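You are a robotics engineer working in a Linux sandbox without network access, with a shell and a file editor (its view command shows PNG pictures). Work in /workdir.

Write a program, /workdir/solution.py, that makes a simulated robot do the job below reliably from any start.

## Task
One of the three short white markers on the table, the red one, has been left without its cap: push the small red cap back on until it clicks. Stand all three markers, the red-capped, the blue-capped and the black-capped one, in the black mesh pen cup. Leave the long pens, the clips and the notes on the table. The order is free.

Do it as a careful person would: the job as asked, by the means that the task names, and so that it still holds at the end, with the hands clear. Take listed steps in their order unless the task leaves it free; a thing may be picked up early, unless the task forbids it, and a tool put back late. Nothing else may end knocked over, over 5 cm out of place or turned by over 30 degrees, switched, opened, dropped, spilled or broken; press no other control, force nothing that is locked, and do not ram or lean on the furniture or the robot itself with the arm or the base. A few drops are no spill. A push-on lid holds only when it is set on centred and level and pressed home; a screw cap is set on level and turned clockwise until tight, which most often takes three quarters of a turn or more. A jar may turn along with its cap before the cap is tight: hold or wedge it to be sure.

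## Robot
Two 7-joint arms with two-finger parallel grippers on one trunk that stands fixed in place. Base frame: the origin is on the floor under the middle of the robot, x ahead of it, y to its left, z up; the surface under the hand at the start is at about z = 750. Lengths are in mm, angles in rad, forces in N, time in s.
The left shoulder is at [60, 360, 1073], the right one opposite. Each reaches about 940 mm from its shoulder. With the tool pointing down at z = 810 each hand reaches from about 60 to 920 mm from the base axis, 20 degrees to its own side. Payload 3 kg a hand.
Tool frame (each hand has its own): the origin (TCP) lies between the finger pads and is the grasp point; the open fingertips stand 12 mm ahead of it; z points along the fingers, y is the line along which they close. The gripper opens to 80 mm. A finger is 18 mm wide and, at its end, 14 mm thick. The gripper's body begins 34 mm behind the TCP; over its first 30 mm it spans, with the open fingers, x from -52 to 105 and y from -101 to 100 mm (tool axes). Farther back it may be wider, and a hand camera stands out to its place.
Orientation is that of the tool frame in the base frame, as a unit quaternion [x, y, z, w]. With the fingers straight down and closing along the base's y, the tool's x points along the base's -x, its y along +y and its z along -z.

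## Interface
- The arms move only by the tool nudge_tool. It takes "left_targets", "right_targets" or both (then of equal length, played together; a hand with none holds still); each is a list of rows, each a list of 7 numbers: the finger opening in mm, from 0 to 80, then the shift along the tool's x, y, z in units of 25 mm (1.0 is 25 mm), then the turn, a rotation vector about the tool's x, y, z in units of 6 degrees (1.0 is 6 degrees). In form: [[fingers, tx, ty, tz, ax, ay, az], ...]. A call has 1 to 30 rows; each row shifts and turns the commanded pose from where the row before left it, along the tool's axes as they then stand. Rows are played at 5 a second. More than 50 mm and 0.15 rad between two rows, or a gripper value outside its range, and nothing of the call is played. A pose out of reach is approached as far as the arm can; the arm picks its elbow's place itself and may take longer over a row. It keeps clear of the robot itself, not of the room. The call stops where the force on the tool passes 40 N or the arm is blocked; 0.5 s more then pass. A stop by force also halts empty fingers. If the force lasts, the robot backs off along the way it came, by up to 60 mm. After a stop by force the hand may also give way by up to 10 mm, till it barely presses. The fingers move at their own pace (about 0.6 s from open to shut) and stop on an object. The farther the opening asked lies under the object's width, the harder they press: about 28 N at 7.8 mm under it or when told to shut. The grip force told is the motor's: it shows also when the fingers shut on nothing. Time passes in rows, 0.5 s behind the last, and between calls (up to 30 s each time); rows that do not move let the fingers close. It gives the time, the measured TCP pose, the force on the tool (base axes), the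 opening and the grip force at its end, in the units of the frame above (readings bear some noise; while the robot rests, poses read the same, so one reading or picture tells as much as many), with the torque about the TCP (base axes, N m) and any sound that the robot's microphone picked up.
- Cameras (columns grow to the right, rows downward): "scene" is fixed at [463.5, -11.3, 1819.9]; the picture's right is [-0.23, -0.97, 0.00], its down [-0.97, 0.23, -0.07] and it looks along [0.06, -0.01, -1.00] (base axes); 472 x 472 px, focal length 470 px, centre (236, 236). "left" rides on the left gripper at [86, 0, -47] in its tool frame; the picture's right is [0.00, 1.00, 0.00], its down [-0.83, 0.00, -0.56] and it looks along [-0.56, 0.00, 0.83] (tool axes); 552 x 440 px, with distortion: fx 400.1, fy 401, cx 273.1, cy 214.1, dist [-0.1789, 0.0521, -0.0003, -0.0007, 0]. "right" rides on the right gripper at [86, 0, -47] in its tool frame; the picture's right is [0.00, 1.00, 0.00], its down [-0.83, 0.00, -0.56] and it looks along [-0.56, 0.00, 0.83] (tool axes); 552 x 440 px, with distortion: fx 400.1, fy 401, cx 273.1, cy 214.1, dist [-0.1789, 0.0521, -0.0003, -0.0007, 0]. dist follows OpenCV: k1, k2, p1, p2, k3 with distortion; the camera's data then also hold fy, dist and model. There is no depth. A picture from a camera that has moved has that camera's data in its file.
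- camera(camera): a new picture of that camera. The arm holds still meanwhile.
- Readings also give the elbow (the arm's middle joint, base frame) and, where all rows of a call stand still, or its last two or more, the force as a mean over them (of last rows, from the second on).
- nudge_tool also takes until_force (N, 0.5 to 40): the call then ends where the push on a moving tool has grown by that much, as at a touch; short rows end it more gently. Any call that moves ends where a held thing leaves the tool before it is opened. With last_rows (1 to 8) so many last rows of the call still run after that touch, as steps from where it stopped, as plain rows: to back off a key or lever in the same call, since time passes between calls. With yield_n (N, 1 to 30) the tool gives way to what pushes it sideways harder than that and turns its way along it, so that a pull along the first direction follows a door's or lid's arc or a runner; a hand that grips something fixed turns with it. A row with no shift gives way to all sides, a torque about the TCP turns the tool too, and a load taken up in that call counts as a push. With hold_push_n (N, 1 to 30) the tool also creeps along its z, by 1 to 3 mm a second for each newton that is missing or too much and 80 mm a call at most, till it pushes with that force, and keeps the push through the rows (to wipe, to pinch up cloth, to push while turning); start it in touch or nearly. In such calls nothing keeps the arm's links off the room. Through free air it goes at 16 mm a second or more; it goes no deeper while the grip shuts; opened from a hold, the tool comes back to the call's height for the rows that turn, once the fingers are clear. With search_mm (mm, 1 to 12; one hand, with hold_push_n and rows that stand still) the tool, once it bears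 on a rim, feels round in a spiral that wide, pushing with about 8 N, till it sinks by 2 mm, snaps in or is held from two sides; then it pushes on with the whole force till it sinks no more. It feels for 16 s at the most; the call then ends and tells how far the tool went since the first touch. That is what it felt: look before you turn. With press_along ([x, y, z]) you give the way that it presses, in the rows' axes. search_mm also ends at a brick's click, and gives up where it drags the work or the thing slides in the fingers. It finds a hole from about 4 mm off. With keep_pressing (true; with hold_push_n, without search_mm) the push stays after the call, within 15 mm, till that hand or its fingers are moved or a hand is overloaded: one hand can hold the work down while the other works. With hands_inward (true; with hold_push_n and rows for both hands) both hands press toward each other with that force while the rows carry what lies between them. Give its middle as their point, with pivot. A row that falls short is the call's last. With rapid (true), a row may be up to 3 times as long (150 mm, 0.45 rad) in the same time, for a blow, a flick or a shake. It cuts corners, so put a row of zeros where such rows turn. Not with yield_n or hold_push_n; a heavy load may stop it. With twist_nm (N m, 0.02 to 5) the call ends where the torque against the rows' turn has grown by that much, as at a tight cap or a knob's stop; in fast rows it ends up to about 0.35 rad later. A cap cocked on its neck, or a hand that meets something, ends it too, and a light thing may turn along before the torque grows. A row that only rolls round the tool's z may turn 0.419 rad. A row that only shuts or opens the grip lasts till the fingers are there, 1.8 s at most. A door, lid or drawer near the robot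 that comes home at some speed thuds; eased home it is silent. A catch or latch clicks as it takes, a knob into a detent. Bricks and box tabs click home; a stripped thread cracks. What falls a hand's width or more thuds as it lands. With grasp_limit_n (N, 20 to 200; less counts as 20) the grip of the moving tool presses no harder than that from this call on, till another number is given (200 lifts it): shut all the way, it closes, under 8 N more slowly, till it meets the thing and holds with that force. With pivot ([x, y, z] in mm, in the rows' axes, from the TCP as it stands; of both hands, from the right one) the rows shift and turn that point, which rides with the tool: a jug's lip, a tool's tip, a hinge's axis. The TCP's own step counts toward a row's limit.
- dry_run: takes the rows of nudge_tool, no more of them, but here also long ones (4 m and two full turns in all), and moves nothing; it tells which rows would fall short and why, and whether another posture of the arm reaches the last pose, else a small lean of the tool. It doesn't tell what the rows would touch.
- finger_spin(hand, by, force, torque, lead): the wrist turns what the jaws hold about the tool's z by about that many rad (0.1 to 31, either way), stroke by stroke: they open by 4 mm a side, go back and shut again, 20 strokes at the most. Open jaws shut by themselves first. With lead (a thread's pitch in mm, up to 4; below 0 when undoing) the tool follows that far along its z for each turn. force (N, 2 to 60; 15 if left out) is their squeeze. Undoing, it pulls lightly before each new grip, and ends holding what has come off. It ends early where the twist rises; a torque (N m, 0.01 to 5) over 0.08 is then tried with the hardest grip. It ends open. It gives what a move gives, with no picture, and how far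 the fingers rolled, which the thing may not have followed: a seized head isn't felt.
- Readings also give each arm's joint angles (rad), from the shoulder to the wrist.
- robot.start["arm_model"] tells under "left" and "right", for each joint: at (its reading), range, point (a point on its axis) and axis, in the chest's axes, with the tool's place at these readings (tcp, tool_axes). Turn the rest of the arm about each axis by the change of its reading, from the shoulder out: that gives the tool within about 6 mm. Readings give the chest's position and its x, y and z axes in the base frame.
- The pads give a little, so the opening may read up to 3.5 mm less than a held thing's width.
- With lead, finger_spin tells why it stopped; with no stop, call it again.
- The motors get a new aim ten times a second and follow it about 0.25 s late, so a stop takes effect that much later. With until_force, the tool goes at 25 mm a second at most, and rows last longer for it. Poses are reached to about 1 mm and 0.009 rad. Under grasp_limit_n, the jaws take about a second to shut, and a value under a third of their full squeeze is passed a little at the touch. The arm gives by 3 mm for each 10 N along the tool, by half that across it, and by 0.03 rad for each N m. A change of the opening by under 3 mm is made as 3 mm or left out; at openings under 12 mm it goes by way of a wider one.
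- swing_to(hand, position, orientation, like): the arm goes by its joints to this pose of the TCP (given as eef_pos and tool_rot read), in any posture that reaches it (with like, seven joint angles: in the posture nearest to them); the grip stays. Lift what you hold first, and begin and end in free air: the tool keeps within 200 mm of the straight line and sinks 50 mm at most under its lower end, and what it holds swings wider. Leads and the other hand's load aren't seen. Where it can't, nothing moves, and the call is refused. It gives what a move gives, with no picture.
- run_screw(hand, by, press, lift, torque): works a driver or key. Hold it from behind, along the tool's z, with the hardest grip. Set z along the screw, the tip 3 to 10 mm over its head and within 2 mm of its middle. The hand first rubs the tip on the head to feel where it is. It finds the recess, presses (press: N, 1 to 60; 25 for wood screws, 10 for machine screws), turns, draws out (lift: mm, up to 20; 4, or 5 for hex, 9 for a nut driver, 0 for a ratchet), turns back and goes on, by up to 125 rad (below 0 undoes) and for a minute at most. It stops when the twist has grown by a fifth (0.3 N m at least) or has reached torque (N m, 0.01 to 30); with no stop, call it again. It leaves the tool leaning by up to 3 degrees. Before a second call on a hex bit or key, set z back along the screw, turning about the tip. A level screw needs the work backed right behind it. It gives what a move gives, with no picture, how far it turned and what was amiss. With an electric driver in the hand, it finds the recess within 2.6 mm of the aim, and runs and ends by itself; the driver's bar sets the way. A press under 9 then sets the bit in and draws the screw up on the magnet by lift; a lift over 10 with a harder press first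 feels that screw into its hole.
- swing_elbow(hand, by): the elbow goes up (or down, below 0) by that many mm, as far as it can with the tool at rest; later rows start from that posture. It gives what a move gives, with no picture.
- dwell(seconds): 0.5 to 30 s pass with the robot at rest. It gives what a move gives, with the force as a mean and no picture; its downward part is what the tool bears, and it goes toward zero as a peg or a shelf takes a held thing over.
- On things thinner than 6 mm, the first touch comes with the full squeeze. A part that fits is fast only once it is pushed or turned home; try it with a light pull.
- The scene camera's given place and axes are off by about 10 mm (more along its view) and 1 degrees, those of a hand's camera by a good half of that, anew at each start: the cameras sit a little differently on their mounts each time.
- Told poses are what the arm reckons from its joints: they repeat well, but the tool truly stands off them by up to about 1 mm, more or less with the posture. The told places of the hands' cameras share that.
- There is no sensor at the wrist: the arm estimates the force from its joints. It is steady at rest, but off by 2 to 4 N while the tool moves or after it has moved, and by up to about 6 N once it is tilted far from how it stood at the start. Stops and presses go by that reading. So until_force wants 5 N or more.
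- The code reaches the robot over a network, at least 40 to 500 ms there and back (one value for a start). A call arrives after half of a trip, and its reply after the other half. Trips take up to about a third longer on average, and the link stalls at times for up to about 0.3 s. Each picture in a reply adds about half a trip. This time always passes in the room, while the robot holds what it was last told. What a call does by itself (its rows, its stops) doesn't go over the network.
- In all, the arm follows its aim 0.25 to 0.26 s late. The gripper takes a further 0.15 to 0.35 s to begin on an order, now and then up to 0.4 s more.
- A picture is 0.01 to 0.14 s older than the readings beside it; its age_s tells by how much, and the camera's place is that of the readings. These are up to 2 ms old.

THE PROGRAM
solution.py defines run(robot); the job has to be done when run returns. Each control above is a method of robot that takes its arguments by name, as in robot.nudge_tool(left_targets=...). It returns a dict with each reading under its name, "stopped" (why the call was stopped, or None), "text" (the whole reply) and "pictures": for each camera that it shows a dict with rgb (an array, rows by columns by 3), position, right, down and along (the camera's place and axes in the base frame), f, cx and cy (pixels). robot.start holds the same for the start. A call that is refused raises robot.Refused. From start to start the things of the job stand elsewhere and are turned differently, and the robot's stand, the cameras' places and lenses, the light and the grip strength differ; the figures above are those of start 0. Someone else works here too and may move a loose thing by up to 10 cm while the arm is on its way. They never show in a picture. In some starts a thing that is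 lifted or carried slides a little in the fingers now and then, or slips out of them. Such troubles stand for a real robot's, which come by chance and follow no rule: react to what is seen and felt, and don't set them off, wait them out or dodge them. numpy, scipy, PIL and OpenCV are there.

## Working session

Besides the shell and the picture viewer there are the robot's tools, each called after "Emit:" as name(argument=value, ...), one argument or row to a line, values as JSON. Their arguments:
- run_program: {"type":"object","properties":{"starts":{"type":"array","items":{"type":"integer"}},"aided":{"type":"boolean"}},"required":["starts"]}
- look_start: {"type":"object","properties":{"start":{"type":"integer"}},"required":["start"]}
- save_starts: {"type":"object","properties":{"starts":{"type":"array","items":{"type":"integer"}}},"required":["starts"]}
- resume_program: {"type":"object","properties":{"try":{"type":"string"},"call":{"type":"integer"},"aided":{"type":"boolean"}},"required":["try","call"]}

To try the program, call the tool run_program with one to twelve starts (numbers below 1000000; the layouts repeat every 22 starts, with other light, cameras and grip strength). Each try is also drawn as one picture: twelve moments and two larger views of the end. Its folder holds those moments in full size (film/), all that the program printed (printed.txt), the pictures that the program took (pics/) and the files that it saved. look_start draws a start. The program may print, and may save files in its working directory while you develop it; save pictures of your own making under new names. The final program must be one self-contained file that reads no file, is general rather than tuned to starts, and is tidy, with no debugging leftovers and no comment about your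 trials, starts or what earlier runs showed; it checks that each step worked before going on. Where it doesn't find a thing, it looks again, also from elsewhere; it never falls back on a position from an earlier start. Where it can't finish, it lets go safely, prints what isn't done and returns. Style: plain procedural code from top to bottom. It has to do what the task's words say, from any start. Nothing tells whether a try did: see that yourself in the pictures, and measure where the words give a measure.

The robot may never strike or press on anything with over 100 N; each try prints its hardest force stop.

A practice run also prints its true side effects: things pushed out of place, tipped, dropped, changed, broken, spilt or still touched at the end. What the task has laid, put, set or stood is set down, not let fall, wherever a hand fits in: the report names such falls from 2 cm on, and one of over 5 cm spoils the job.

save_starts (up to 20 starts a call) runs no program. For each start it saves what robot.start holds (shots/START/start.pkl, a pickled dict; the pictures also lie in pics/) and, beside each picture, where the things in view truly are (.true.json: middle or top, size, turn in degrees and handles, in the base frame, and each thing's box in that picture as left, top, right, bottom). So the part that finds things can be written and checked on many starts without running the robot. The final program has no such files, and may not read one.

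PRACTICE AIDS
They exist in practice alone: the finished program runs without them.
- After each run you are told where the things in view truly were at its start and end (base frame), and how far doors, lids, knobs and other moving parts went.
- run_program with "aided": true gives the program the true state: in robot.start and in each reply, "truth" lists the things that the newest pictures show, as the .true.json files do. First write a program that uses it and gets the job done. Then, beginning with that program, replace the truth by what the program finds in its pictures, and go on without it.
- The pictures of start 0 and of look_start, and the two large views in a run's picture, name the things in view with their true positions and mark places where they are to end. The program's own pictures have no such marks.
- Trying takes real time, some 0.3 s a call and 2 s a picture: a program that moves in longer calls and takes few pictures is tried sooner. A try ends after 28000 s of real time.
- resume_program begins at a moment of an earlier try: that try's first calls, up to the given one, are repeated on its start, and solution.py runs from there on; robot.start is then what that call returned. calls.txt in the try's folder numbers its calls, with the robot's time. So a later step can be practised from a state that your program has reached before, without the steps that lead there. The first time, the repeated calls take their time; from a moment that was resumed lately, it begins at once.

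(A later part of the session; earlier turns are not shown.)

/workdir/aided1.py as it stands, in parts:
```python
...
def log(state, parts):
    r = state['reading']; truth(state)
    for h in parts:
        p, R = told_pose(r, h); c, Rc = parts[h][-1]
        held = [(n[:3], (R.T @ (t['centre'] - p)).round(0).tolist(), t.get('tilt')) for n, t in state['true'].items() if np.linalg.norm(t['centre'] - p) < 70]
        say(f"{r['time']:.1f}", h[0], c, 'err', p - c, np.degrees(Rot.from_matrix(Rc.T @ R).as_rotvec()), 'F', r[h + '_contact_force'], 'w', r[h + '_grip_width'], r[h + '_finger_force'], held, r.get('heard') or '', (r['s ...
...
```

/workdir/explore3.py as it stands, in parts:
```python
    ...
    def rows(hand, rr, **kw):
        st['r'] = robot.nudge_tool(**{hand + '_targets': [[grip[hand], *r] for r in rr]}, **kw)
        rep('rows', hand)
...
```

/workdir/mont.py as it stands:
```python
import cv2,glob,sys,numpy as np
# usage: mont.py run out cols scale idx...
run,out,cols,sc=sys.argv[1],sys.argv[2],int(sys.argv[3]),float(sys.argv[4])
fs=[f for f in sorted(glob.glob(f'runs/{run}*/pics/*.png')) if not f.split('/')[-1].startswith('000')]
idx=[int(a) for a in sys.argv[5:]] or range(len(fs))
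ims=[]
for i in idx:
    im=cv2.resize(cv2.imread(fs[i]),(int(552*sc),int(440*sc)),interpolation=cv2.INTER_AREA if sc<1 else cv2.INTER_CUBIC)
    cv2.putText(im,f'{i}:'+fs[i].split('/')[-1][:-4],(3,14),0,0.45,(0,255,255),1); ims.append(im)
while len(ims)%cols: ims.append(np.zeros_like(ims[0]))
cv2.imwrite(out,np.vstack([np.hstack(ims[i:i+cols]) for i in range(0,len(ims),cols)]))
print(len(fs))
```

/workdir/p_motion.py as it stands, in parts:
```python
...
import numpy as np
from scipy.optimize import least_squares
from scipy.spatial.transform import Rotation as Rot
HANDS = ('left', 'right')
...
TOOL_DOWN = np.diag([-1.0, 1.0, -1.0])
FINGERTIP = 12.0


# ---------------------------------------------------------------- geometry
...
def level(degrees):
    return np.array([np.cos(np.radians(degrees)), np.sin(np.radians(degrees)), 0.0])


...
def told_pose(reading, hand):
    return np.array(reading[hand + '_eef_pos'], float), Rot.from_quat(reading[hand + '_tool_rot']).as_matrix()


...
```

Emit:
run_program(
  starts=[0],
  aided=true,
)

```text
start 0: the program ran to its end; ended at 75 s after 46 calls; force stops 0; side effects: red marker is still touched; picture: runs/006_start0/film.png
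truly, at the start (base frame, mm): red marker middle [809.0, -156.0, 755.0], turned 15.0 degrees; pen cup middle [752.0, 140.0, 799.0], turned -77.0 degrees; blue marker middle [469.0, -135.0, 755.0], turned 0.0 degrees; black marker middle [543.0, 129.0, 755.0], turned -30.0 degrees; black pen button middle [689.0, -180.0, 767.0], slid to -0.0 (shut 0.0, open 7.0); gel pen middle [638.0, -242.0, 755.0], turned 113.0 degrees; medium pink clip jaw middle [654.0, -215.0, 756.0], turned to -0.0 degrees (shut 0.0, open 36.0); medium binder clip middle [653.0, -216.0, 753.0], turned 58.0 degrees; upper medium pink clip handle middle [666.0, -196.0, 754.0], turned to -0.0 degrees (shut 0.0, open 163.0); black pen button middle [572.0, -272.0, 756.0], slid to -0.0 (shut 0.0, open 7.0); memo note middle [607.0, -257.0, 750.0], its own corners [[588.0, -307.0, 750.0], [657.0, -276.0, 750.0], [627.0, -207.0, 750.0], [557.0, -237.0, 750.0]], 100% lying open; black pen refill middle [700.0, -218.0, 756.0], slid to -0.0 (shut 0.0, open 7.0); lower medium pink clip handle middle [666.0, -196.0, 752.0], turned to -0.0 degrees (shut 0.0, open 163.0); pen cap middle [632.0, -161.0, 755.0], turned 82.0 degrees; black pen refill middle [686.0, -181.0, 755.0], slid to -0.0 (shut 0.0, open 7.0); memo note middle [643.0, -183.0, 751.0], its own corners [[678.0, -142.0, 751.0], [603.0, -148.0, 751.0], [609.0, -223.0, 756.0], [684.0, -218.0, 750.0]], 100% lying open
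truly, at the end (base frame, mm): red marker middle [470.0, -8.0, 856.0], turned -20.0 degrees; pen cup middle [752.0, 140.0, 799.0], turned -77.0 degrees; blue marker middle [469.0, -135.0, 755.0], turned 0.0 degrees; black marker middle [543.0, 129.0, 755.0], turned -30.0 degrees; marker cap middle [470.0, -95.0, 755.0], turned 0.0 degrees; black pen refill middle [607.0, -67.0, 754.0], slid to -0.0 (shut 0.0, open 7.0); small pink clip jaw middle [604.0, -104.0, 755.0], turned to -0.0 degrees (shut 0.0, open 36.0); upper small pink clip handle middle [615.0, -117.0, 754.0], turned to -0.0 degrees (shut 0.0, open 165.0); lower small pink clip handle middle [615.0, -117.0, 752.0], turned to -0.0 degrees (shut 0.0, open 165.0); memo note middle [630.0, -92.0, 750.0], its own corners [[684.0, -94.0, 750.0], [632.0, -39.0, 750.0], [577.0, -91.0, 750.0], [629.0, -146.0, 750.0]], 100% lying open; memo note middle [596.0, -155.0, 750.0], its own corners [[628.0, -198.0, 750.0], [639.0, -123.0, 750.0], [564.0, -111.0, 750.0], [553.0, -186.0, 750.0]], 100% lying open; clear pen refill middle [652.0, -66.0, 755.0], slid to -0.0 (shut 0.0, open 7.0); marker cap middle [563.0, 163.0, 755.0], turned -30.0 degrees; gel pen middle [645.0, -122.0, 761.0], turned -145.0 degrees; pen cap middle [632.0, -161.0, 755.0], turned 82.0 degrees; medium binder clip middle [678.0, -118.0, 753.0], turned -16.0 degrees
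truly, parts that move: black pen button slides from 0 (shut) to 7 (open) mm: -0 at the start, -0 to -0 on the way, -0 at the end; medium pink clip jaw turns from 0 (shut) to 36 (open) degrees: -0 at the start, -0 to -0 on the way, -0 at the end; upper medium pink clip handle turns from 0 (shut) to 163 (open) degrees: -0 at the start, -0 to -0 on the way, -0 at the end; black pen refill slides from 0 (shut) to 7 (open) mm: -0 at the start, -0 to -0 on the way, -0 at the end; lower medium pink clip handle turns from 0 (shut) to 163 (open) degrees: -0 at the start, -0 to -0 on the way, -0 at the end; storage box lid turns from 0 (shut) to 182 (open) degrees: 182.3 at the start, 182.3 to 182.3 on the way, 182.3 at the end; medium green clip jaw turns from 0 (shut) to 36 (open) degrees: -0 at the start, -0 to -0 on the way, -0 at the end; upper medium green clip handle turns from 0 (shut) to 163 (open) degrees: -0 at the start, -0 to -0 on the way, -0 at the end
```

```bash
cd /workdir; ls runs/006*; grep -v '^   shot' runs/006*/log.txt | cut -c1-200 | sed 's/  */ /g'
```

```text
calls.txt
film
film.png
log.txt
pics
printed.txt
shots.pkl
solution.py
2.3 l [ 400. 430. 1000.] err [ 0. -0.5 0.2] [ 0.1 -0.1 0.1] F [-1.6, -1.0, 0.3] w 80.0 0.2 [] 
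2.3 r [ 400. -430. 1000.] err [ 0. 0.7 -0.3] [-0.1 -0.2 0. ] F [-0.8, 0.0, 1.1] w 80.0 0.0 [] 
7.7 r [ 680.3 -162.3 1017.3] err [-0.3 0.3 -0.7] [-0.2 -0.1 -0. ] F [-0.7, 0.1, -0.2] w 80.0 0.1 [] 
10.1 r [ 539.9 -112.9 898.1] err [-0.7 -0.3 -0.6] [ 0.2 0. -0.1] F [1.3, -0.5, -0.2] w 80.0 0.0 [] 
13.8 r [ 581.5 -234.3 933.7] err [-0.2 0.3 -0.2] [ 0.1 -0.1 -0.3] F [-0.2, -0.2, 0.6] w 80.0 0.1 [] 
17.5 r [ 576.2 -106.1 898.1] err [-0.1 -0.1 0. ] [0.2 0.2 0. ] F [-1.9, -0.9, -0.3] w 80.0 0.0 [] 
20.9 r [ 503.3 -100.1 918. ] err [-0.2 0.3 -0. ] [ 0.1 -0.1 -0. ] F [0.6, -0.5, -0.2] w 80.0 0.0 [] 
23.9 r [ 400. -430. 1000.] err [-0.1 0.5 -0.5] [-0.3 -0.3 0. ] F [-1.2, 1.2, -0.6] w 80.0 0.0 [] 
29.2 l [ 666.9 -16.9 1017.3] err [0.1 0.5 1. ] [ 0.3 -0.1 -0.1] F [-0.5, -1.0, 0.6] w 80.0 0.0 [] 
32.2 l [518.8 -32.2 898.1] err [1.2 0.3 0.5] [-0.2 -0. 0.2] F [-0.5, 1.6, -1.4] w 80.0 0.1 [] 
35.8 l [587.5 76.1 933.7] err [ 1.1 -0.1 1.3] [-0.1 -0.2 0. ] F [-1.2, 1.0, -1.7] w 80.0 0.1 [] 
39.5 l [552.5 -47.3 898.1] err [0.9 0.6 1.5] [-0.1 -0.1 -0.2] F [-0.3, 0.4, 0.1] w 80.0 0.1 [] 
43.7 l [480.2 -36.2 918. ] err [ 0.9 -0.4 1.4] [0.1 0. 0.2] F [-0.4, 0.4, -0.6] w 80.0 0.1 [] 
46.1 l [510. -31. 885.] err [ 0.8 -0.5 0.7] [0. 0.1 0.2] F [-1.8, -1.2, 1.2] w 30.2 0.1 [] 
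47.7 l [510. -31. 805.] err [0.6 0.2 1.2] [ 0. 0.1 -0. ] F [-0.5, 0.8, 1.2] w 30.2 0.0 [('cap', [0.0, -1.0, 43.0], 0)] 
49.5 l [510. -31. 772.] err [0.9 0.3 1.7] [ 0. 0. -0.1] F [0.0, 1.7, 0.0] w 30.2 0.0 [('cap', [0.0, -1.0, 11.0], 0)] 
50.9 l [510. -31. 772.] err [ 0.8 -0.6 1.1] [ 0. 0. -0.] F [-0.8, 1.0, -0.6] w 9.8 27.9 [('cap', [1.0, -0.0, 10.0], 0)] 
55.2 l [470. 291.9 941.9] err [ 0.8 -0.1 1.5] [-0.1 -0. 0.3] F [-1.5, -0.8, -0.7] w 9.8 28.3 [('cap', [1.0, -0.0, 11.0], 45)] 
56.6 r [ 813.5 -172.9 885. ] err [-323.5 -200.6 89.7] [ 6. -10.7 -58.3] F [-1.8, -0.9, 0.7] w 25.6 0.1 [] thud stopped in row 3 (left hand): the held thing left the tool; the commanded pose is no
60.5 r [ 814.1 -175. 803.2] err [0.3 0.4 0.4] [ 0.2 -0.1 -0.2] F [-1.7, -0.3, 1.0] w 25.6 0.0 [('red', [6.0, -0.0, 52.0], 90)] 
62.1 r [ 814.1 -175. 769.2] err [ 0. 0.3 -0.2] [ 0.1 -0.2 -0.1] F [-0.9, 0.5, 2.1] w 25.6 0.1 [('red', [15.0, -0.0, 18.0], 90)] 
64.1 r [ 814.1 -175. 757.2] err [0.5 0.5 7.5] [ 0.1 -0.2 -0.2] F [-0.7, 0.6, 2.4] w 25.6 0.1 [('red', [16.0, -1.0, 14.0], 90)] stopped in row 6 (right hand): the force on the tool changed by as muc
65.1 r [ 814.6 -174.5 765.5] err [ 0.1 0. -0.1] [-0. -0. 0.] F [-1.1, 0.3, 1.5] w 25.6 0.0 [('red', [16.0, -1.0, 15.0], 90)] 
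66.5 r [ 814.6 -174.5 765.5] err [0.1 0. 0. ] [-0. -0. 0.] F [-0.9, 0.1, 1.6] w 8.8 28.0 [('red', [17.0, -0.0, 15.0], 90)] 
68.1 r [ 814.6 -174.5 825.5] err [-0.5 -0.3 -0.9] [ 0.1 -0.1 0. ] F [-0.9, 0.0, 0.2] w 8.8 28.2 [('red', [16.0, 0.0, 15.0], 90)] 
71.5 r [470. -30. 850.] err [0.4 0.6 0.1] [-0.1 0.5 0.2] F [-1.8, 2.3, 2.9] w 8.8 27.8 [('red', [15.0, -0.0, 17.0], 46)] 
73.7 l [470. 46. 914.3] err [ 1. -0.2 3.2] [ 0.2 -0.1 0.1] F [-2.3, 0.2, -2.4] w 0.0 20.3 [] 
DROPPED cap
```

```bash
cd /workdir; grep -A2 '^56.6' runs/006*/log.txt | cut -c120-700; python3 mont.py 006 tmp/a.png 4 0.7 0 1 2 3 4 5 6 7 8 9 10 -1; python3 -c "
import cv2,glob
f=sorted(glob.glob('runs/006*/pics/*scene.png'))[-1]
cv2.imwrite('tmp/b.png',cv2.resize(cv2.imread(f),None,fx=1.6,fy=1.6,interpolation=cv2.INTER_CUBIC))"
```

```text
pped in row 3 (left hand): the held thing left the tool; the commanded pose is now the measured one
.0], 'bla': [543.0, 129.0, 755.0], 'cap': [471.0, 257.0, 755.0]}
.0], 90)]  
20
```

View /workdir/tmp/a.png

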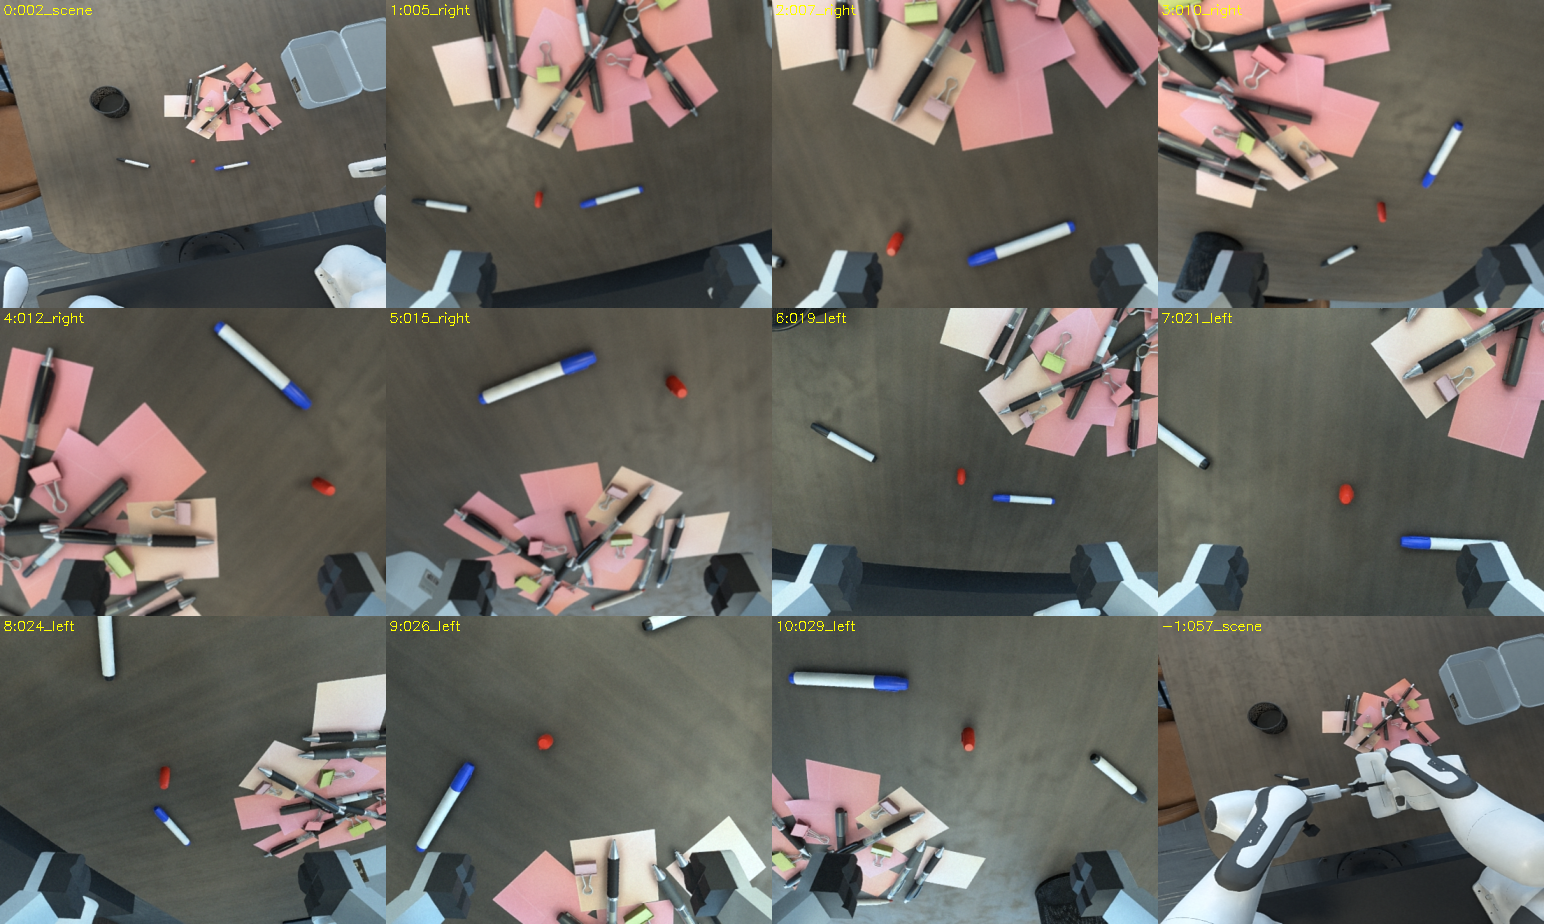

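View /workdir/tmp/b.png

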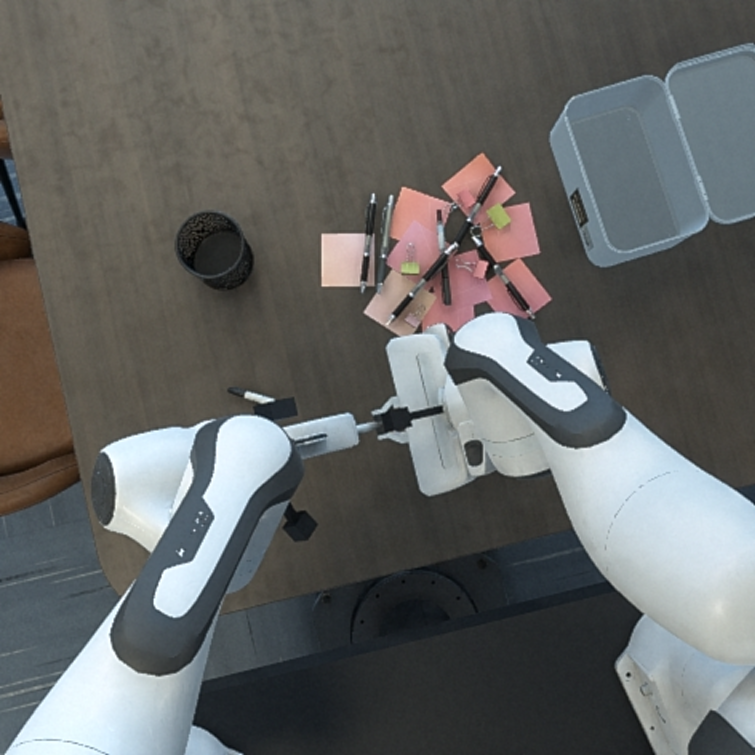

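```bash
cd /workdir; cat > tmp/noise.py <<'EOF'
import pickle,numpy as np
from scipy.spatial.transform import Rotation as Rot
np.set_printoptions(precision=2,suppress=True,linewidth=200)
S=pickle.load(open('runs/006_start0/shots.pkl','rb'))
for s in S:
    h=s['cam']
    if h=='scene': continue
    p=s['pic']; C=np.c_[p['right'],p['down'],p['along']]
    o=[]
    for k in ['pose','told']:
        x,R=s[k][h]; o+= [R.T@(p['position']-x), np.degrees(Rot.from_matrix(R.T@C).as_euler('xyz'))]
    print(h[0],s['tag'][:8].ljust(8),*o)
EOF
python3 tmp/noise.py
```

```text
r calib    [ 85.96   0.45 -47.74] [-34.25   0.12  90.05] [ 86.32   0.84 -48.51] [-34.17  -0.13  90.07]
r calib    [ 86.02   0.77 -47.86] [-34.22  -0.22  89.8 ] [ 86.8    0.28 -48.09] [-34.26  -0.02  89.9 ]
r calib    [ 86.27  -0.41 -48.11] [-34.34  -0.1   89.75] [ 86.45  -0.18 -48.5 ] [-34.24  -0.    90.04]
r calib    [ 85.74   0.18 -48.65] [-34.18  -0.05  90.08] [ 85.79   0.03 -48.39] [-34.37   0.1   90.06]
r calib    [ 85.49  -0.07 -48.38] [-34.32  -0.09  89.82] [ 85.12  -0.32 -48.6 ] [-34.19   0.    89.84]
l calib    [ 86.62  -1.37 -48.14] [-34.23  -0.21  89.71] [ 86.37  -1.12 -47.24] [-34.14   0.14  89.76]
l calib    [ 87.57  -0.39 -47.35] [-34.1    0.15  90.15] [ 86.22  -0.41 -47.43] [-34.08  -0.03  89.92]
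l calib    [ 87.38   1.62 -48.41] [-34.29   0.2   90.02] [ 87.12   0.6  -47.34] [-34.11   0.11  90.02]
l calib    [ 86.28   2.25 -48.17] [-34.29   0.11  89.95] [ 85.58   1.51 -46.98] [-34.15  -0.01  90.11]
l calib    [ 84.4    0.47 -48.88] [-34.24  -0.15  90.15] [ 85.26   0.62 -47.49] [-34.24  -0.04  89.98]
l hover ca [ 84.64   1.3  -48.5 ] [-34.19   0.08  89.95] [ 85.67   0.78 -47.64] [-34.3    0.12  89.71]
l low cap  [ 85.42   1.3  -48.4 ] [-34.19   0.05  89.91] [ 85.84   0.75 -47.04] [-34.29   0.09  89.93]
l gripped  [ 84.74   0.95 -48.6 ] [-34.22   0.07  89.89] [ 85.74   0.92 -47.5 ] [-34.22   0.07  89.9 ]
r hover re [ 85.33  -0.27 -48.4 ] [-34.23   0.11  89.94] [ 85.33  -0.27 -48.4 ] [-34.23   0.11  89.94]
r low red  [ 86.05   0.05 -48.68] [-34.34  -0.13  89.75] [ 85.57  -0.19 -48.48] [-34.28   0.07  89.97]
r gripped  [ 85.6    0.23 -48.59] [-34.19   0.    89.97] [ 85.63   0.13 -48.58] [-34.19   0.    89.97]
r meet red [ 86.71   0.2  -49.02] [-33.87   0.1   90.09] [ 86.48   0.53 -48.8 ] [-34.14   0.06  90.02]
l meet red [ 84.2   -0.64 -50.21] [-34.34  -0.19  90.19] [ 85.15   1.32 -48.18] [-34.28  -0.01  90.04]
```

```bash
cd /workdir; cat > p_camera.py <<'EOF'


# ---------------------------------------------------------------- cameras

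def camera_from(picture, place, axes):
    dist = picture.get('dist')
    return {'rgb': picture['rgb'].astype(np.float32), 'place': place, 'axes': axes,
            'f': np.array([picture['f'], picture.get('fy', picture['f'])], float),
            'centre': np.array([picture['cx'], picture['cy']], float),
            'dist': np.zeros(5) if dist is None else np.array(dist, float)}


def told_camera(picture):
    axes = np.column_stack([picture['right'], picture['down'], picture['along']]).astype(float)
    return np.array(picture['position'], float), Rot.from_matrix(axes).as_matrix()


def told_mount(reading, hand):
    """The hand camera's place and axes in the tool frame."""
    (tcp, tool), (place, axes) = told_pose(reading, hand), told_camera(reading['pictures'][hand])
    return tool.T @ (place - tcp), tool.T @ axes


def mounted(pose, mount):
    return pose[0] + pose[1] @ mount[0], pose[1] @ mount[1]


def project(camera, points):
    """Pixels of base-frame points; points that the camera can't see lie far outside the picture."""
    local = (points - camera['place']) @ camera['axes']
    depth = np.maximum(local[..., 2], 1e-3)
    x, y = local[..., 0] / depth, local[..., 1] / depth
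    k1, k2, p1, p2, k3 = camera['dist']
    r2 = np.minimum(x * x + y * y, 4.0)
    radial = 1 + r2 * (k1 + r2 * (k2 + r2 * k3))
    pixels = np.stack([x * radial + 2 * p1 * x * y + p2 * (r2 + 2 * x * x),
                       y * radial + p1 * (r2 + 2 * y * y) + 2 * p2 * x * y], -1) * camera['f'] + camera['centre']
    return np.where((r2 < 4.0)[..., None], pixels, -1000.0)


def sample(camera, points):
    """The colours at a grid of base-frame points, and which of them are in the picture."""
    pixels = project(camera, points).astype(np.float32)
    height, width = camera['rgb'].shape[:2]
    seen = ((pixels >= 0) & (pixels <= [width - 1, height - 1])).all(-1)
    return cv2.remap(camera['rgb'], pixels, None, cv2.INTER_LINEAR, borderMode=cv2.BORDER_REPLICATE), seen


def grid(origin, row_axis, rows, column_axis, columns):
    return origin + rows[:, None, None] * row_axis + columns[None, :, None] * column_axis


def top_view(camera, middle, half, step):
    """The picture redrawn on the level plane through middle: colours, validity and base-frame points."""
    offsets = np.arange(-half, half + step / 2, step)
    points = grid(middle, level(0), offsets, level(90), offsets)
    return (*sample(camera, points), points)


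def fit_mount(shots, mount, middle):
    """Finds the camera's true mount and the table's height from pictures of one patch of table.

    shots holds (picture, tool pose). Features are matched between top views; the mount is the one
    that makes the sight lines of matched features meet.
    """
    half, step = 210.0, 0.6
    sift, features = cv2.SIFT_create(contrastThreshold=0.008), []
    for picture, pose in shots:
        camera = camera_from(picture, *mounted(pose, mount))
        colours, seen, points = top_view(camera, middle, half, step)
        grey = cv2.cvtColor(colours, cv2.COLOR_RGB2GRAY).clip(0, 255).astype(np.uint8)
        keys, codes = sift.detectAndCompute(grey, cv2.erode(seen.astype(np.uint8), np.ones((15, 15))))
        if len(keys) > 10:
            spots = np.array([points[0, 0] + step * np.array([key.pt[1], key.pt[0], 0.0]) for key in keys])
            sights = (spots - camera['place']) @ camera['axes']
            features.append((pose, spots, sights / np.linalg.norm(sights, axis=1)[:, None], codes))
    pairs = []
    for i, (pose_a, spots_a, sights_a, codes_a) in enumerate(features):
        for pose_b, spots_b, sights_b, codes_b in features[:i]:
            near = np.linalg.norm(spots_a[:, None] - spots_b[None], axis=2) < 40.0
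            best = [m[0] for m in cv2.BFMatcher().knnMatch(codes_a, codes_b, 2, near.astype(np.uint8))
                    if len(m) == 2 and m[0].distance < min(0.7 * m[1].distance, 200.0)]
            if best:
                pairs.append((pose_a, sights_a[[m.queryIdx for m in best]],
                              pose_b, sights_b[[m.trainIdx for m in best]]))
    if not pairs:
        return None

    def corrected(change):
        return mount[0] + change[:3], mount[1] @ Rot.from_rotvec(np.radians(change[3:])).as_matrix()

    def meetings(change):
        gaps, heights = [], []
        for pose_a, sights_a, pose_b, sights_b in pairs:
            (a, axes_a), (b, axes_b) = mounted(pose_a, corrected(change)), mounted(pose_b, corrected(change))
            ray_a, ray_b = sights_a @ axes_a.T, sights_b @ axes_b.T
            normal = np.cross(ray_a, ray_b)
            size = np.linalg.norm(normal, axis=1)
            gaps.append(normal @ (b - a) / size)
            heights.append(a[2] + ray_a[:, 2] * np.sum(np.cross(b - a, ray_b) * normal, axis=1) / size ** 2)
        return np.concatenate(gaps), np.concatenate(heights)

    def misfit(unknowns, slack):
        gaps, heights = meetings(unknowns[:6])
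        return np.r_[gaps, 0.3 * (heights - unknowns[6]), slack * unknowns[:6] / [8, 8, 8, 1, 1, 1]]

    unknowns = np.r_[np.zeros(6), middle[2]]
    for slack in (4.0, 1.5, 0.4):
        unknowns = least_squares(misfit, unknowns, loss='cauchy', f_scale=slack, args=(slack,)).x
    gaps, heights = meetings(unknowns[:6])
    good = (np.abs(gaps) < 1.0) & (np.abs(heights - unknowns[6]) < 20.0)
    DEBUG(unknowns, good.sum(), len(good), np.std(gaps[good]), np.percentile(heights[good], [10, 25, 50, 75]), [len(p[1]) for p in pairs])
    if good.sum() < 60:
        return None
    return corrected(unknowns[:6]), np.percentile(heights[good], 25)
EOF
cat > dev.py <<'EOF'
import pickle,glob,time,json
G={}
def load(*parts):
    src=''.join(open(f'/workdir/{p}.py').read() for p in parts)
    G['DEBUG']=lambda *a: print('   dbg',*a)
    exec(src,G); return G
def shots(run):
    import cv2
    S=pickle.load(open(glob.glob(f'/workdir/runs/{run}*/shots.pkl')[0],'rb'))
    for s in S: s['pic']['rgb']=cv2.imdecode(s['pic']['rgb'],1)
    return S
EOF
cat > tmp/cal.py <<'EOF'
import sys; sys.path.insert(0,'.')
from dev import *
globals().update(load('p_motion','p_camera'))
np.set_printoptions(precision=2,suppress=True,linewidth=200)
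for run in sys.argv[1:]:
  S=shots(run)
  for h,mid in (('right',[560.,-120,750]),('left',[540.,-30,750])):
    c=[s for s in S if s['cam']==h and s['tag']=='calib']
    nom=(np.array([86.,0,-48]),Rot.from_euler('xyz',[-34.22,0,90],degrees=True).as_matrix())
    t=time.time()
    r=fit_mount([(s['pic'],s['told'][h]) for s in c],nom,np.array(mid)); print(run,h,r[0][0],r[1],time.time()-t)
    if len(sys.argv)==2:
      for k in range(5): fit_mount([(s['pic'],s['told'][h]) for i,s in enumerate(c) if i!=k],nom,np.array(mid))
EOF
python3 tmp/cal.py 006
```

```text
   dbg [  1.85  -7.28   1.99   0.03  -0.41   0.3  753.18] 158 284 0.5281978094329942 [750.96 751.81 753.99 757.49] [34, 20, 18, 18, 76, 35, 14, 20, 16, 33]
006 right [ 87.85  -7.28 -46.01] 751.8087330385259 0.932105302810669
   dbg [  1.45  -8.35   3.89  -0.17  -0.15  -0.55 753.36] 108 198 0.4988439290222479 [750.93 752.39 755.1  757.54] [18, 76, 35, 20, 16, 33]
   dbg [  1.11  -7.47   1.76   0.1   -0.4    0.48 753.24] 75 136 0.5049504200446528 [751.81 752.36 753.65 757.98] [20, 18, 35, 14, 16, 33]
   dbg [ -0.27  -7.37   4.62   0.16  -0.37   0.08 752.22] 106 195 0.5152478225179358 [749.   750.08 752.58 756.19] [34, 18, 76, 14, 20, 33]
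   dbg [  2.57  -8.18   0.57   0.11  -0.31   0.52 752.9 ] 63 122 0.46150201141266933 [750.81 751.43 752.57 756.78] [34, 20, 18, 14, 20, 16]
   dbg [  3.49  -8.21   0.64  -0.04  -0.2    0.19 753.85] 109 201 0.479686140904251 [749.95 751.6  754.11 756.57] [34, 20, 18, 18, 76, 35]
   dbg [ -1.29  -1.03   5.55  -0.87   0.22  -0.31 751.31] 131 347 0.5017493384220187 [747.85 749.4  751.3  754.26] [38, 34, 20, 33, 53, 31, 35, 26, 32, 45]
006 left [ 84.71  -1.03 -42.45] 749.4022871592792 1.53662109375
   dbg [ -3.68  -1.44   6.14  -0.49   0.28  -0.2  750.99] 84 207 0.4275191776543774 [746.53 748.79 750.37 753.31] [20, 53, 31, 26, 32, 45]
   dbg [ -5.15  -1.28  10.03  -1.24   0.18  -0.54 755.36] 72 210 0.4796870693652549 [751.22 753.49 755.49 759.15] [34, 33, 31, 35, 32, 45]
   dbg [ -4.72   1.62  10.22  -0.79  -0.47   2.07 750.54] 87 230 0.48074047420096366 [746.55 747.82 750.21 752.74] [38, 33, 53, 35, 26, 45]
   dbg [ -8.53   3.4   16.57  -0.85  -0.43  -0.95 749.67] 62 185 0.49320898581208533 [746.34 748.42 749.6  754.42] [38, 34, 20, 35, 26, 32]
   dbg [ -2.87   1.45  11.82  -1.47  -0.37   0.31 753.96] 82 209 0.5197972508048371 [750.23 752.35 754.19 756.63] [38, 34, 20, 33, 53, 31]
```

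```bash
cd /workdir; python3 -c "
import pickle,cv2,numpy as np,glob
rows=[]
for s,h in [(0,'right'),(3,'left'),(7,'right'),(10,'left'),(13,'right'),(17,'left')]:
    im=pickle.load(open(f'shots/{s}/start.pkl','rb'))['pictures'][h]['rgb'][:,:,::-1]
    rows.append(np.hstack([im[310:,:180],im[310:,372:]]))
a=np.vstack([np.hstack(rows[i:i+2]) for i in (0,2,4)])
fs=sorted(glob.glob('runs/006*/pics/*left.png'))
b=np.hstack([cv2.imread(fs[-1])[310:,96:456],cv2.imread(fs[-3])[310:,96:456]])
cv2.imwrite('tmp/a.png',cv2.resize(np.vstack([a,b]),None,fx=2,fy=2,interpolation=cv2.INTER_CUBIC))"
```

```text
(no output)
```

View /workdir/tmp/a.png

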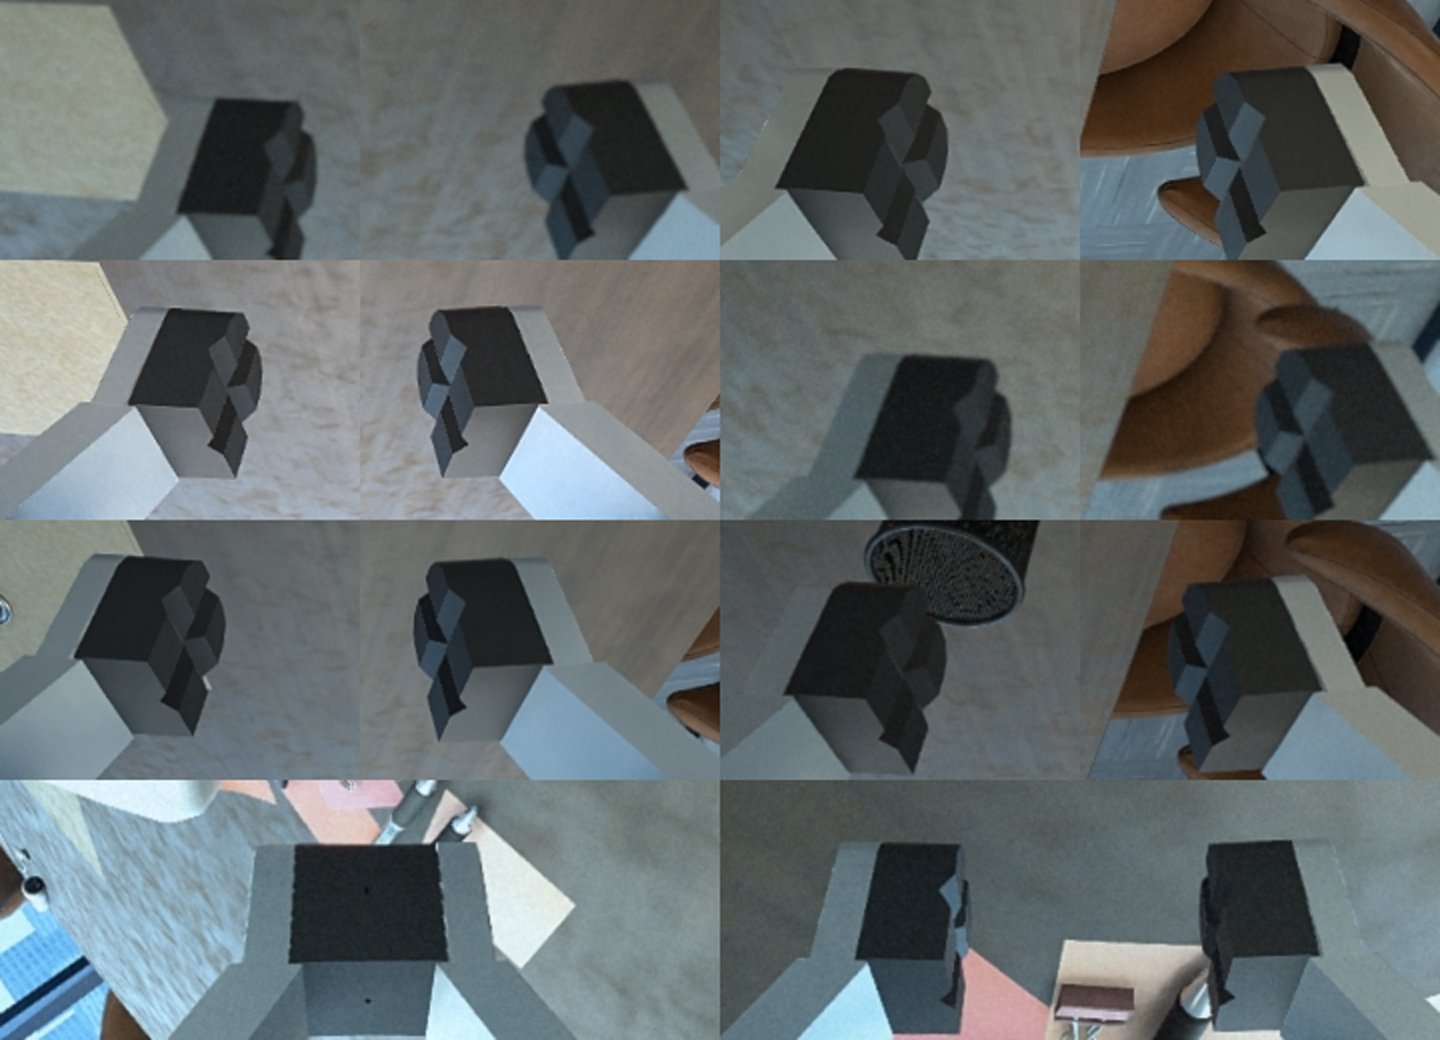

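```bash
cd /workdir; python3 - <<'EOF'
s=open('p_camera.py').read()
s=s[:s.index('def fit_mount')]
s+='''def pad_outline(opening):
    """Points on the outline of the pads' dark side faces, and their outward normals (tool frame)."""
    points, normals = [], []
    for side in (-1.0, 1.0):
        for z in np.linspace(PAD_REAR + 2.5, PAD_FRONT - 2.5, 6):
            points.append([PAD_FACE, side * (opening / 2 + PAD_THICKNESS), z])
            normals.append([0.0, side, 0.0])
        for y in side * (opening / 2 + np.linspace(4.0, PAD_THICKNESS - 2.0, 4)):
            points += [[PAD_FACE, y, PAD_REAR], [PAD_FACE, y, PAD_FRONT]]
            normals += [[0.0, 0.0, -1.0], [0.0, 0.0, 1.0]]
    return np.array(points), np.array(normals)


def fit_mount(shots, mount):
    """Finds a hand camera's true mount from its pictures of the finger pads, given as (picture, opening)."""
    def brightness(picture, at, points):
        return sample(camera_from(picture, *at), points)[0].mean(-1)

    def corrected(change):
        return mount[0] + change[:3], mount[1] @ Rot.from_rotvec(np.radians(change[3:6])).as_matrix()

    span = np.arange(-15.0, 15.1, 1.0)
    shifts = np.stack(np.meshgrid(span, span, span), -1).reshape(-1, 1, 3)
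    score = 0.0
    for picture, opening in shots:
        points, normals = pad_outline(opening)
        outside, inside = (np.log(brightness(picture, mount, points + away * normals - shifts) + 5.0)
                           for away in (1.0, -1.0))
        score = score + np.clip(outside - inside, -0.4, 0.4).sum(1)
    change = np.r_[shifts[np.argmax(score), 0], np.zeros(4)]

    offsets = np.arange(-2.0, 2.01, 0.05)
    for _ in range(3):
        at, edges = corrected(change), []
        for picture, opening in shots:
            points, normals = pad_outline(opening)
            profiles = brightness(picture, at, points[:, None] + offsets[:, None] * normals[:, None])
            rise = gaussian_filter1d(profiles, 6.0, axis=1, order=1, mode='nearest')
            found = points + offsets[np.argmax(rise, axis=1), None] * normals
            edges.append(((found - at[0]) @ at[1], points, normals))
        sights, points, normals = (np.vstack(part) for part in zip(*edges))

        def misfit(change):
            place, axes = corrected(change)
            rays = sights @ axes.T
            hits = place + rays * ((PAD_FACE - place[0]) / rays[:, :1])
            errors = np.sum((hits - points) * normals, axis=1) - change[6]
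            return np.r_[errors, 0.15 * change / [8.0, 8.0, 8.0, 0.4, 0.4, 0.4, 0.2]]

        change = least_squares(misfit, change, loss='soft_l1', f_scale=0.15).x
    error = np.median(np.abs(misfit(change)[:-7]))
    DEBUG(change, error, [np.median(misfit(change)[:-7][np.abs(normals @ n) > .5 if n[1] else normals @ n > .5]).round(2) for n in ([0, 1, 0], [0, 0, 1], [0, 0, -1])])
    return corrected(change) if error < 0.3 else None
'''
open('p_camera.py','w').write(s)
m=open('p_motion.py').read()
m=m.replace("FINGERTIP = 12.0\n","FINGERTIP = 12.0\nPAD_FACE, PAD_THICKNESS, PAD_REAR, PAD_FRONT = 8.75, 9.5, -5.7, 10.7\n").replace("from scipy.optimize","from scipy.ndimage import gaussian_filter1d\nfrom scipy.optimize")
open('p_motion.py','w').write(m)
EOF
cat > tmp/cal.py <<'EOF'
import sys; sys.path.insert(0,'.')
from dev import *
globals().update(load('p_motion','p_camera'))
np.set_printoptions(precision=2,suppress=True,linewidth=200)
nom=(np.array([86.,0,-48]),Rot.from_euler('xyz',[-34.22,0,90],degrees=True).as_matrix())
S=shots('006')
L=[s for s in S if s['cam']=='left']; R=[s for s in S if s['cam']=='right']
for T in (9.0,9.5,10):
    G['PAD_THICKNESS']=T
    t=time.time(); fit_mount([(L[0]['pic'],80),(L[-1]['pic'],0)],nom)
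print(time.time()-t)
G['PAD_THICKNESS']=9.5
fit_mount([(R[0]['pic'],80),(R[5]['pic'],25.6)],nom)
A=[]
G['DEBUG']=lambda *a: A.append(np.r_[a[0],a[1],a[2]])
for s in range(20):
    d=pickle.load(open(f'shots/{s}/start.pkl','rb'))
    for h in HANDS: fit_mount([(d['pictures'][h],80)],nom)
A=np.array(A); print(A[:8]); print(A.mean(0),A.std(0),np.abs(A).max(0),sep='\n')
EOF
python3 tmp/cal.py
```

```text
   dbg [-0.83 -1.69  2.47 -1.83  0.34  0.22 -0.81] 0.1076451582482818 [np.float64(-0.08), np.float64(0.03), np.float64(0.11)]
   dbg [ 2.91 -1.52  8.62 -6.33  0.22  0.16 -1.18] 0.23899898699874544 [np.float64(-0.18), np.float64(0.13), np.float64(0.44)]
   dbg [ 4.63 -1.33 10.31 -7.77  0.12  0.17 -1.27] 0.3374350969568003 [np.float64(-0.44), np.float64(0.15), np.float64(0.19)]
0.368546724319458
   dbg [ 3.45 -8.41  2.8  -0.54 -0.    1.07 -0.08] 0.10642011190161202 [np.float64(-0.04), np.float64(-0.01), np.float64(0.2)]
[[-0.6  -1.1  -0.98  0.01 -0.02  0.24 -0.14  0.03 -0.    0.02 -0.03]
 [ 2.72 -8.64  2.01  0.04 -0.05  0.72 -0.18  0.04  0.01 -0.03 -0.02]
 [ 7.72 -0.97 -0.19 -0.01 -0.01 -0.61  0.06  0.04  0.    0.01  0.23]
 [-1.14 -1.67  1.86 -0.08 -0.07 -0.35  0.03  0.03  0.    0.02  0.24]
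 [ 5.46 -3.58 -4.97  0.11 -0.08 -0.19 -0.36  0.05 -0.   -0.01 -0.05]
 [ 0.65 -0.56  2.81 -0.19  0.17  0.33  0.08  0.03 -0.03  0.    0.23]
 [-4.65  0.35  4.55  0.05  0.03  0.05  0.03  0.05 -0.   -0.01  0.16]
 [-3.15 -3.03  8.19 -0.04 -0.11  0.16 -0.08  0.03  0.01 -0.   -0.01]]
[ 0.22 -0.31  1.62 -0.02  0.03  0.06 -0.08  0.05 -0.   -0.    0.06]
[4.26 2.9  5.31 0.16 0.2  0.28 0.18 0.02 0.01 0.02 0.12]
[ 8.94  8.64 15.27  0.82  0.77  0.72  0.51  0.12  0.03  0.05  0.27]
```

```bash
cd /workdir; cat > tmp/cal.py <<'EOF'
import sys; sys.path.insert(0,'.')
from dev import *
globals().update(load('p_motion','p_camera'))
np.set_printoptions(precision=2,suppress=True,linewidth=200)
nom=(np.array([86.,0,-48]),Rot.from_euler('xyz',[-34.22,0,90],degrees=True).as_matrix())
S=shots('006')
L=[s for s in S if s['cam']=='left']; R=[s for s in S if s['cam']=='right']
G['DEBUG']=lambda *a: print('  ',a[0],round(a[1],3),np.array(a[2]))
for T,r in ((8.0,-5.7),(8.3,-5.7),(8.6,-5.7),(8.3,-5.4),(8.3,-5.1)):
    G['PAD_THICKNESS']=T; G['PAD_REAR']=r; print(T,r)
    fit_mount([(L[0]['pic'],80),(L[-1]['pic'],0)],nom)
    fit_mount([(L[0]['pic'],80),(L[5]['pic'],30)],nom)
    fit_mount([(R[0]['pic'],80),(R[5]['pic'],26)],nom)
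    fit_mount([(R[0]['pic'],80),(R[7]['pic'],8.8)],nom)
EOF
python3 tmp/cal.py
```

```text
8.0 -5.7
   [-4.29 -1.64 -1.4   1.61  0.33  0.26 -0.1 ] 0.143 [ 0.08 -0.09 -0.66]
   [-3.67 -1.25 -0.68  1.1   0.15  0.32  0.06] 0.402 [ 0.3  -0.08 -0.51]
   [-0.04 -8.28  2.39  0.99 -0.12  0.78  0.17] 0.287 [ 0.13 -0.07 -0.48]
   [ 1.12 -6.52 -2.    1.56 -1.79 -0.18  1.16] 0.199 [ 0.05 -0.09 -0.07]
8.3 -5.7
   [-2.77 -1.62  0.41  0.12  0.3   0.22 -0.28] 0.125 [ 0.01 -0.05 -0.26]
   [-2.7  -1.43 -0.46  0.68  0.23  0.28  0.14] 0.384 [ 0.21 -0.06 -0.59]
   [ 1.17 -8.08  2.72  0.31  0.03  1.27  0.2 ] 0.253 [ 0.07 -0.11 -0.44]
   [ 2.26 -6.09 -1.04  0.35 -2.17 -0.4   0.9 ] 0.245 [ 0.05 -0.05 -0.09]
8.6 -5.7
   [-2.52 -1.72  0.42 -0.09  0.34  0.18 -0.53] 0.071 [ 0.   -0.03 -0.06]
   [-1.7  -1.72 -0.47  0.42  0.36  0.25  0.33] 0.272 [ 0.1  -0.05 -0.64]
   [ 1.77 -8.37  2.82  0.07  0.11  1.16  0.15] 0.122 [ 0.03 -0.05 -0.35]
   [ 3.77 -6.15  0.35 -0.72 -2.17 -0.42  0.91] 0.25 [-0.05  0.09  0.12]
8.3 -5.4
   [-2.54 -1.74  0.7  -0.07  0.36  0.2  -0.24] 0.055 [-0.   -0.03 -0.06]
   [-2.15 -1.32 -0.46  0.57  0.25  0.44  0.43] 0.311 [ 0.12 -0.05 -0.5 ]
   [ 1.12 -8.24  2.85  0.4  -0.1   0.91  0.26] 0.159 [ 0.06 -0.02 -0.47]
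   [-1.3  -8.71 -5.41  3.16 -0.49 -0.22  0.46] 0.45 [ 0.14 -0.4  -0.36]
8.3 -5.1
   [-2.04 -1.74  1.41 -0.56  0.35  0.19 -0.19] 0.087 [-0.01  0.01  0.08]
   [-2.26 -1.88 -0.38  0.58  0.49  0.31  0.38] 0.367 [ 0.18 -0.07 -0.77]
   [ 1.08 -8.18  2.74  0.42 -0.07  1.02  0.22] 0.204 [ 0.08 -0.1  -0.66]
   [ 2.19 -6.22 -1.12  0.45 -2.05 -0.35  0.9 ] 0.233 [ 0.06 -0.02 -0.23]
```

```bash
cd /workdir; cat > tmp/cal.py <<'EOF'
import sys; sys.path.insert(0,'.')
from dev import *
globals().update(load('p_motion','p_camera'))
np.set_printoptions(precision=2,suppress=True,linewidth=200)
nom=(np.array([86.,0,-48]),Rot.from_euler('xyz',[-34.22,0,90],degrees=True).as_matrix())
S=shots('006')
L=[s for s in S if s['cam']=='left']; R=[s for s in S if s['cam']=='right']
G['DEBUG']=lambda *a: print('  ',a[0],round(a[1],3),np.array(a[2]))
for T,r in ((9.2,-5.7),(9.5,-5.7),(9.8,-5.7),(9.5,-5.4),(9.5,-6)):
    G['PAD_THICKNESS']=T; G['PAD_REAR']=r; print(T,r)
    fit_mount([(L[0]['pic'],80),(L[5]['pic'],30)],nom)
    fit_mount([(R[0]['pic'],80),(R[5]['pic'],26)],nom)
EOF
python3 tmp/cal.py
```

```text
9.2 -5.7
   [-1.58 -1.59 -1.42  0.64  0.27  0.22 -0.05] 0.18 [ 0.05 -0.09 -0.17]
   [ 2.77 -8.36  3.02 -0.46  0.    1.05 -0.15] 0.11 [-0.03  0.01  0.17]
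9.5 -5.7
   [-0.46 -1.95 -1.08  0.07  0.5   0.31  0.01] 0.086 [ 0.04 -0.06 -0.12]
   [ 2.86 -8.42  2.69 -0.47  0.05  1.08 -0.41] 0.107 [-0.06 -0.    0.19]
9.8 -5.7
   [ 0.06 -1.94 -1.07 -0.16  0.48  0.28 -0.12] 0.075 [-0.01 -0.04 -0.01]
   [ 3.91 -8.49  3.61 -1.3   0.06  1.06 -0.52] 0.155 [-0.11  0.03  0.08]
9.5 -5.4
   [-0.3  -1.91 -0.89 -0.01  0.43  0.21  0.05] 0.089 [ 0.   -0.05 -0.06]
   [ 3.56 -8.5   3.58 -1.06  0.1   1.09 -0.29] 0.147 [-0.07  0.06  0.38]
9.5 -6
   [-1.08 -1.81 -1.46  0.42  0.38  0.23 -0.16] 0.154 [ 0.04 -0.09 -0.29]
   [ 2.39 -8.37  2.27 -0.18  0.02  1.06 -0.52] 0.073 [-0.01 -0.03  0.01]
```

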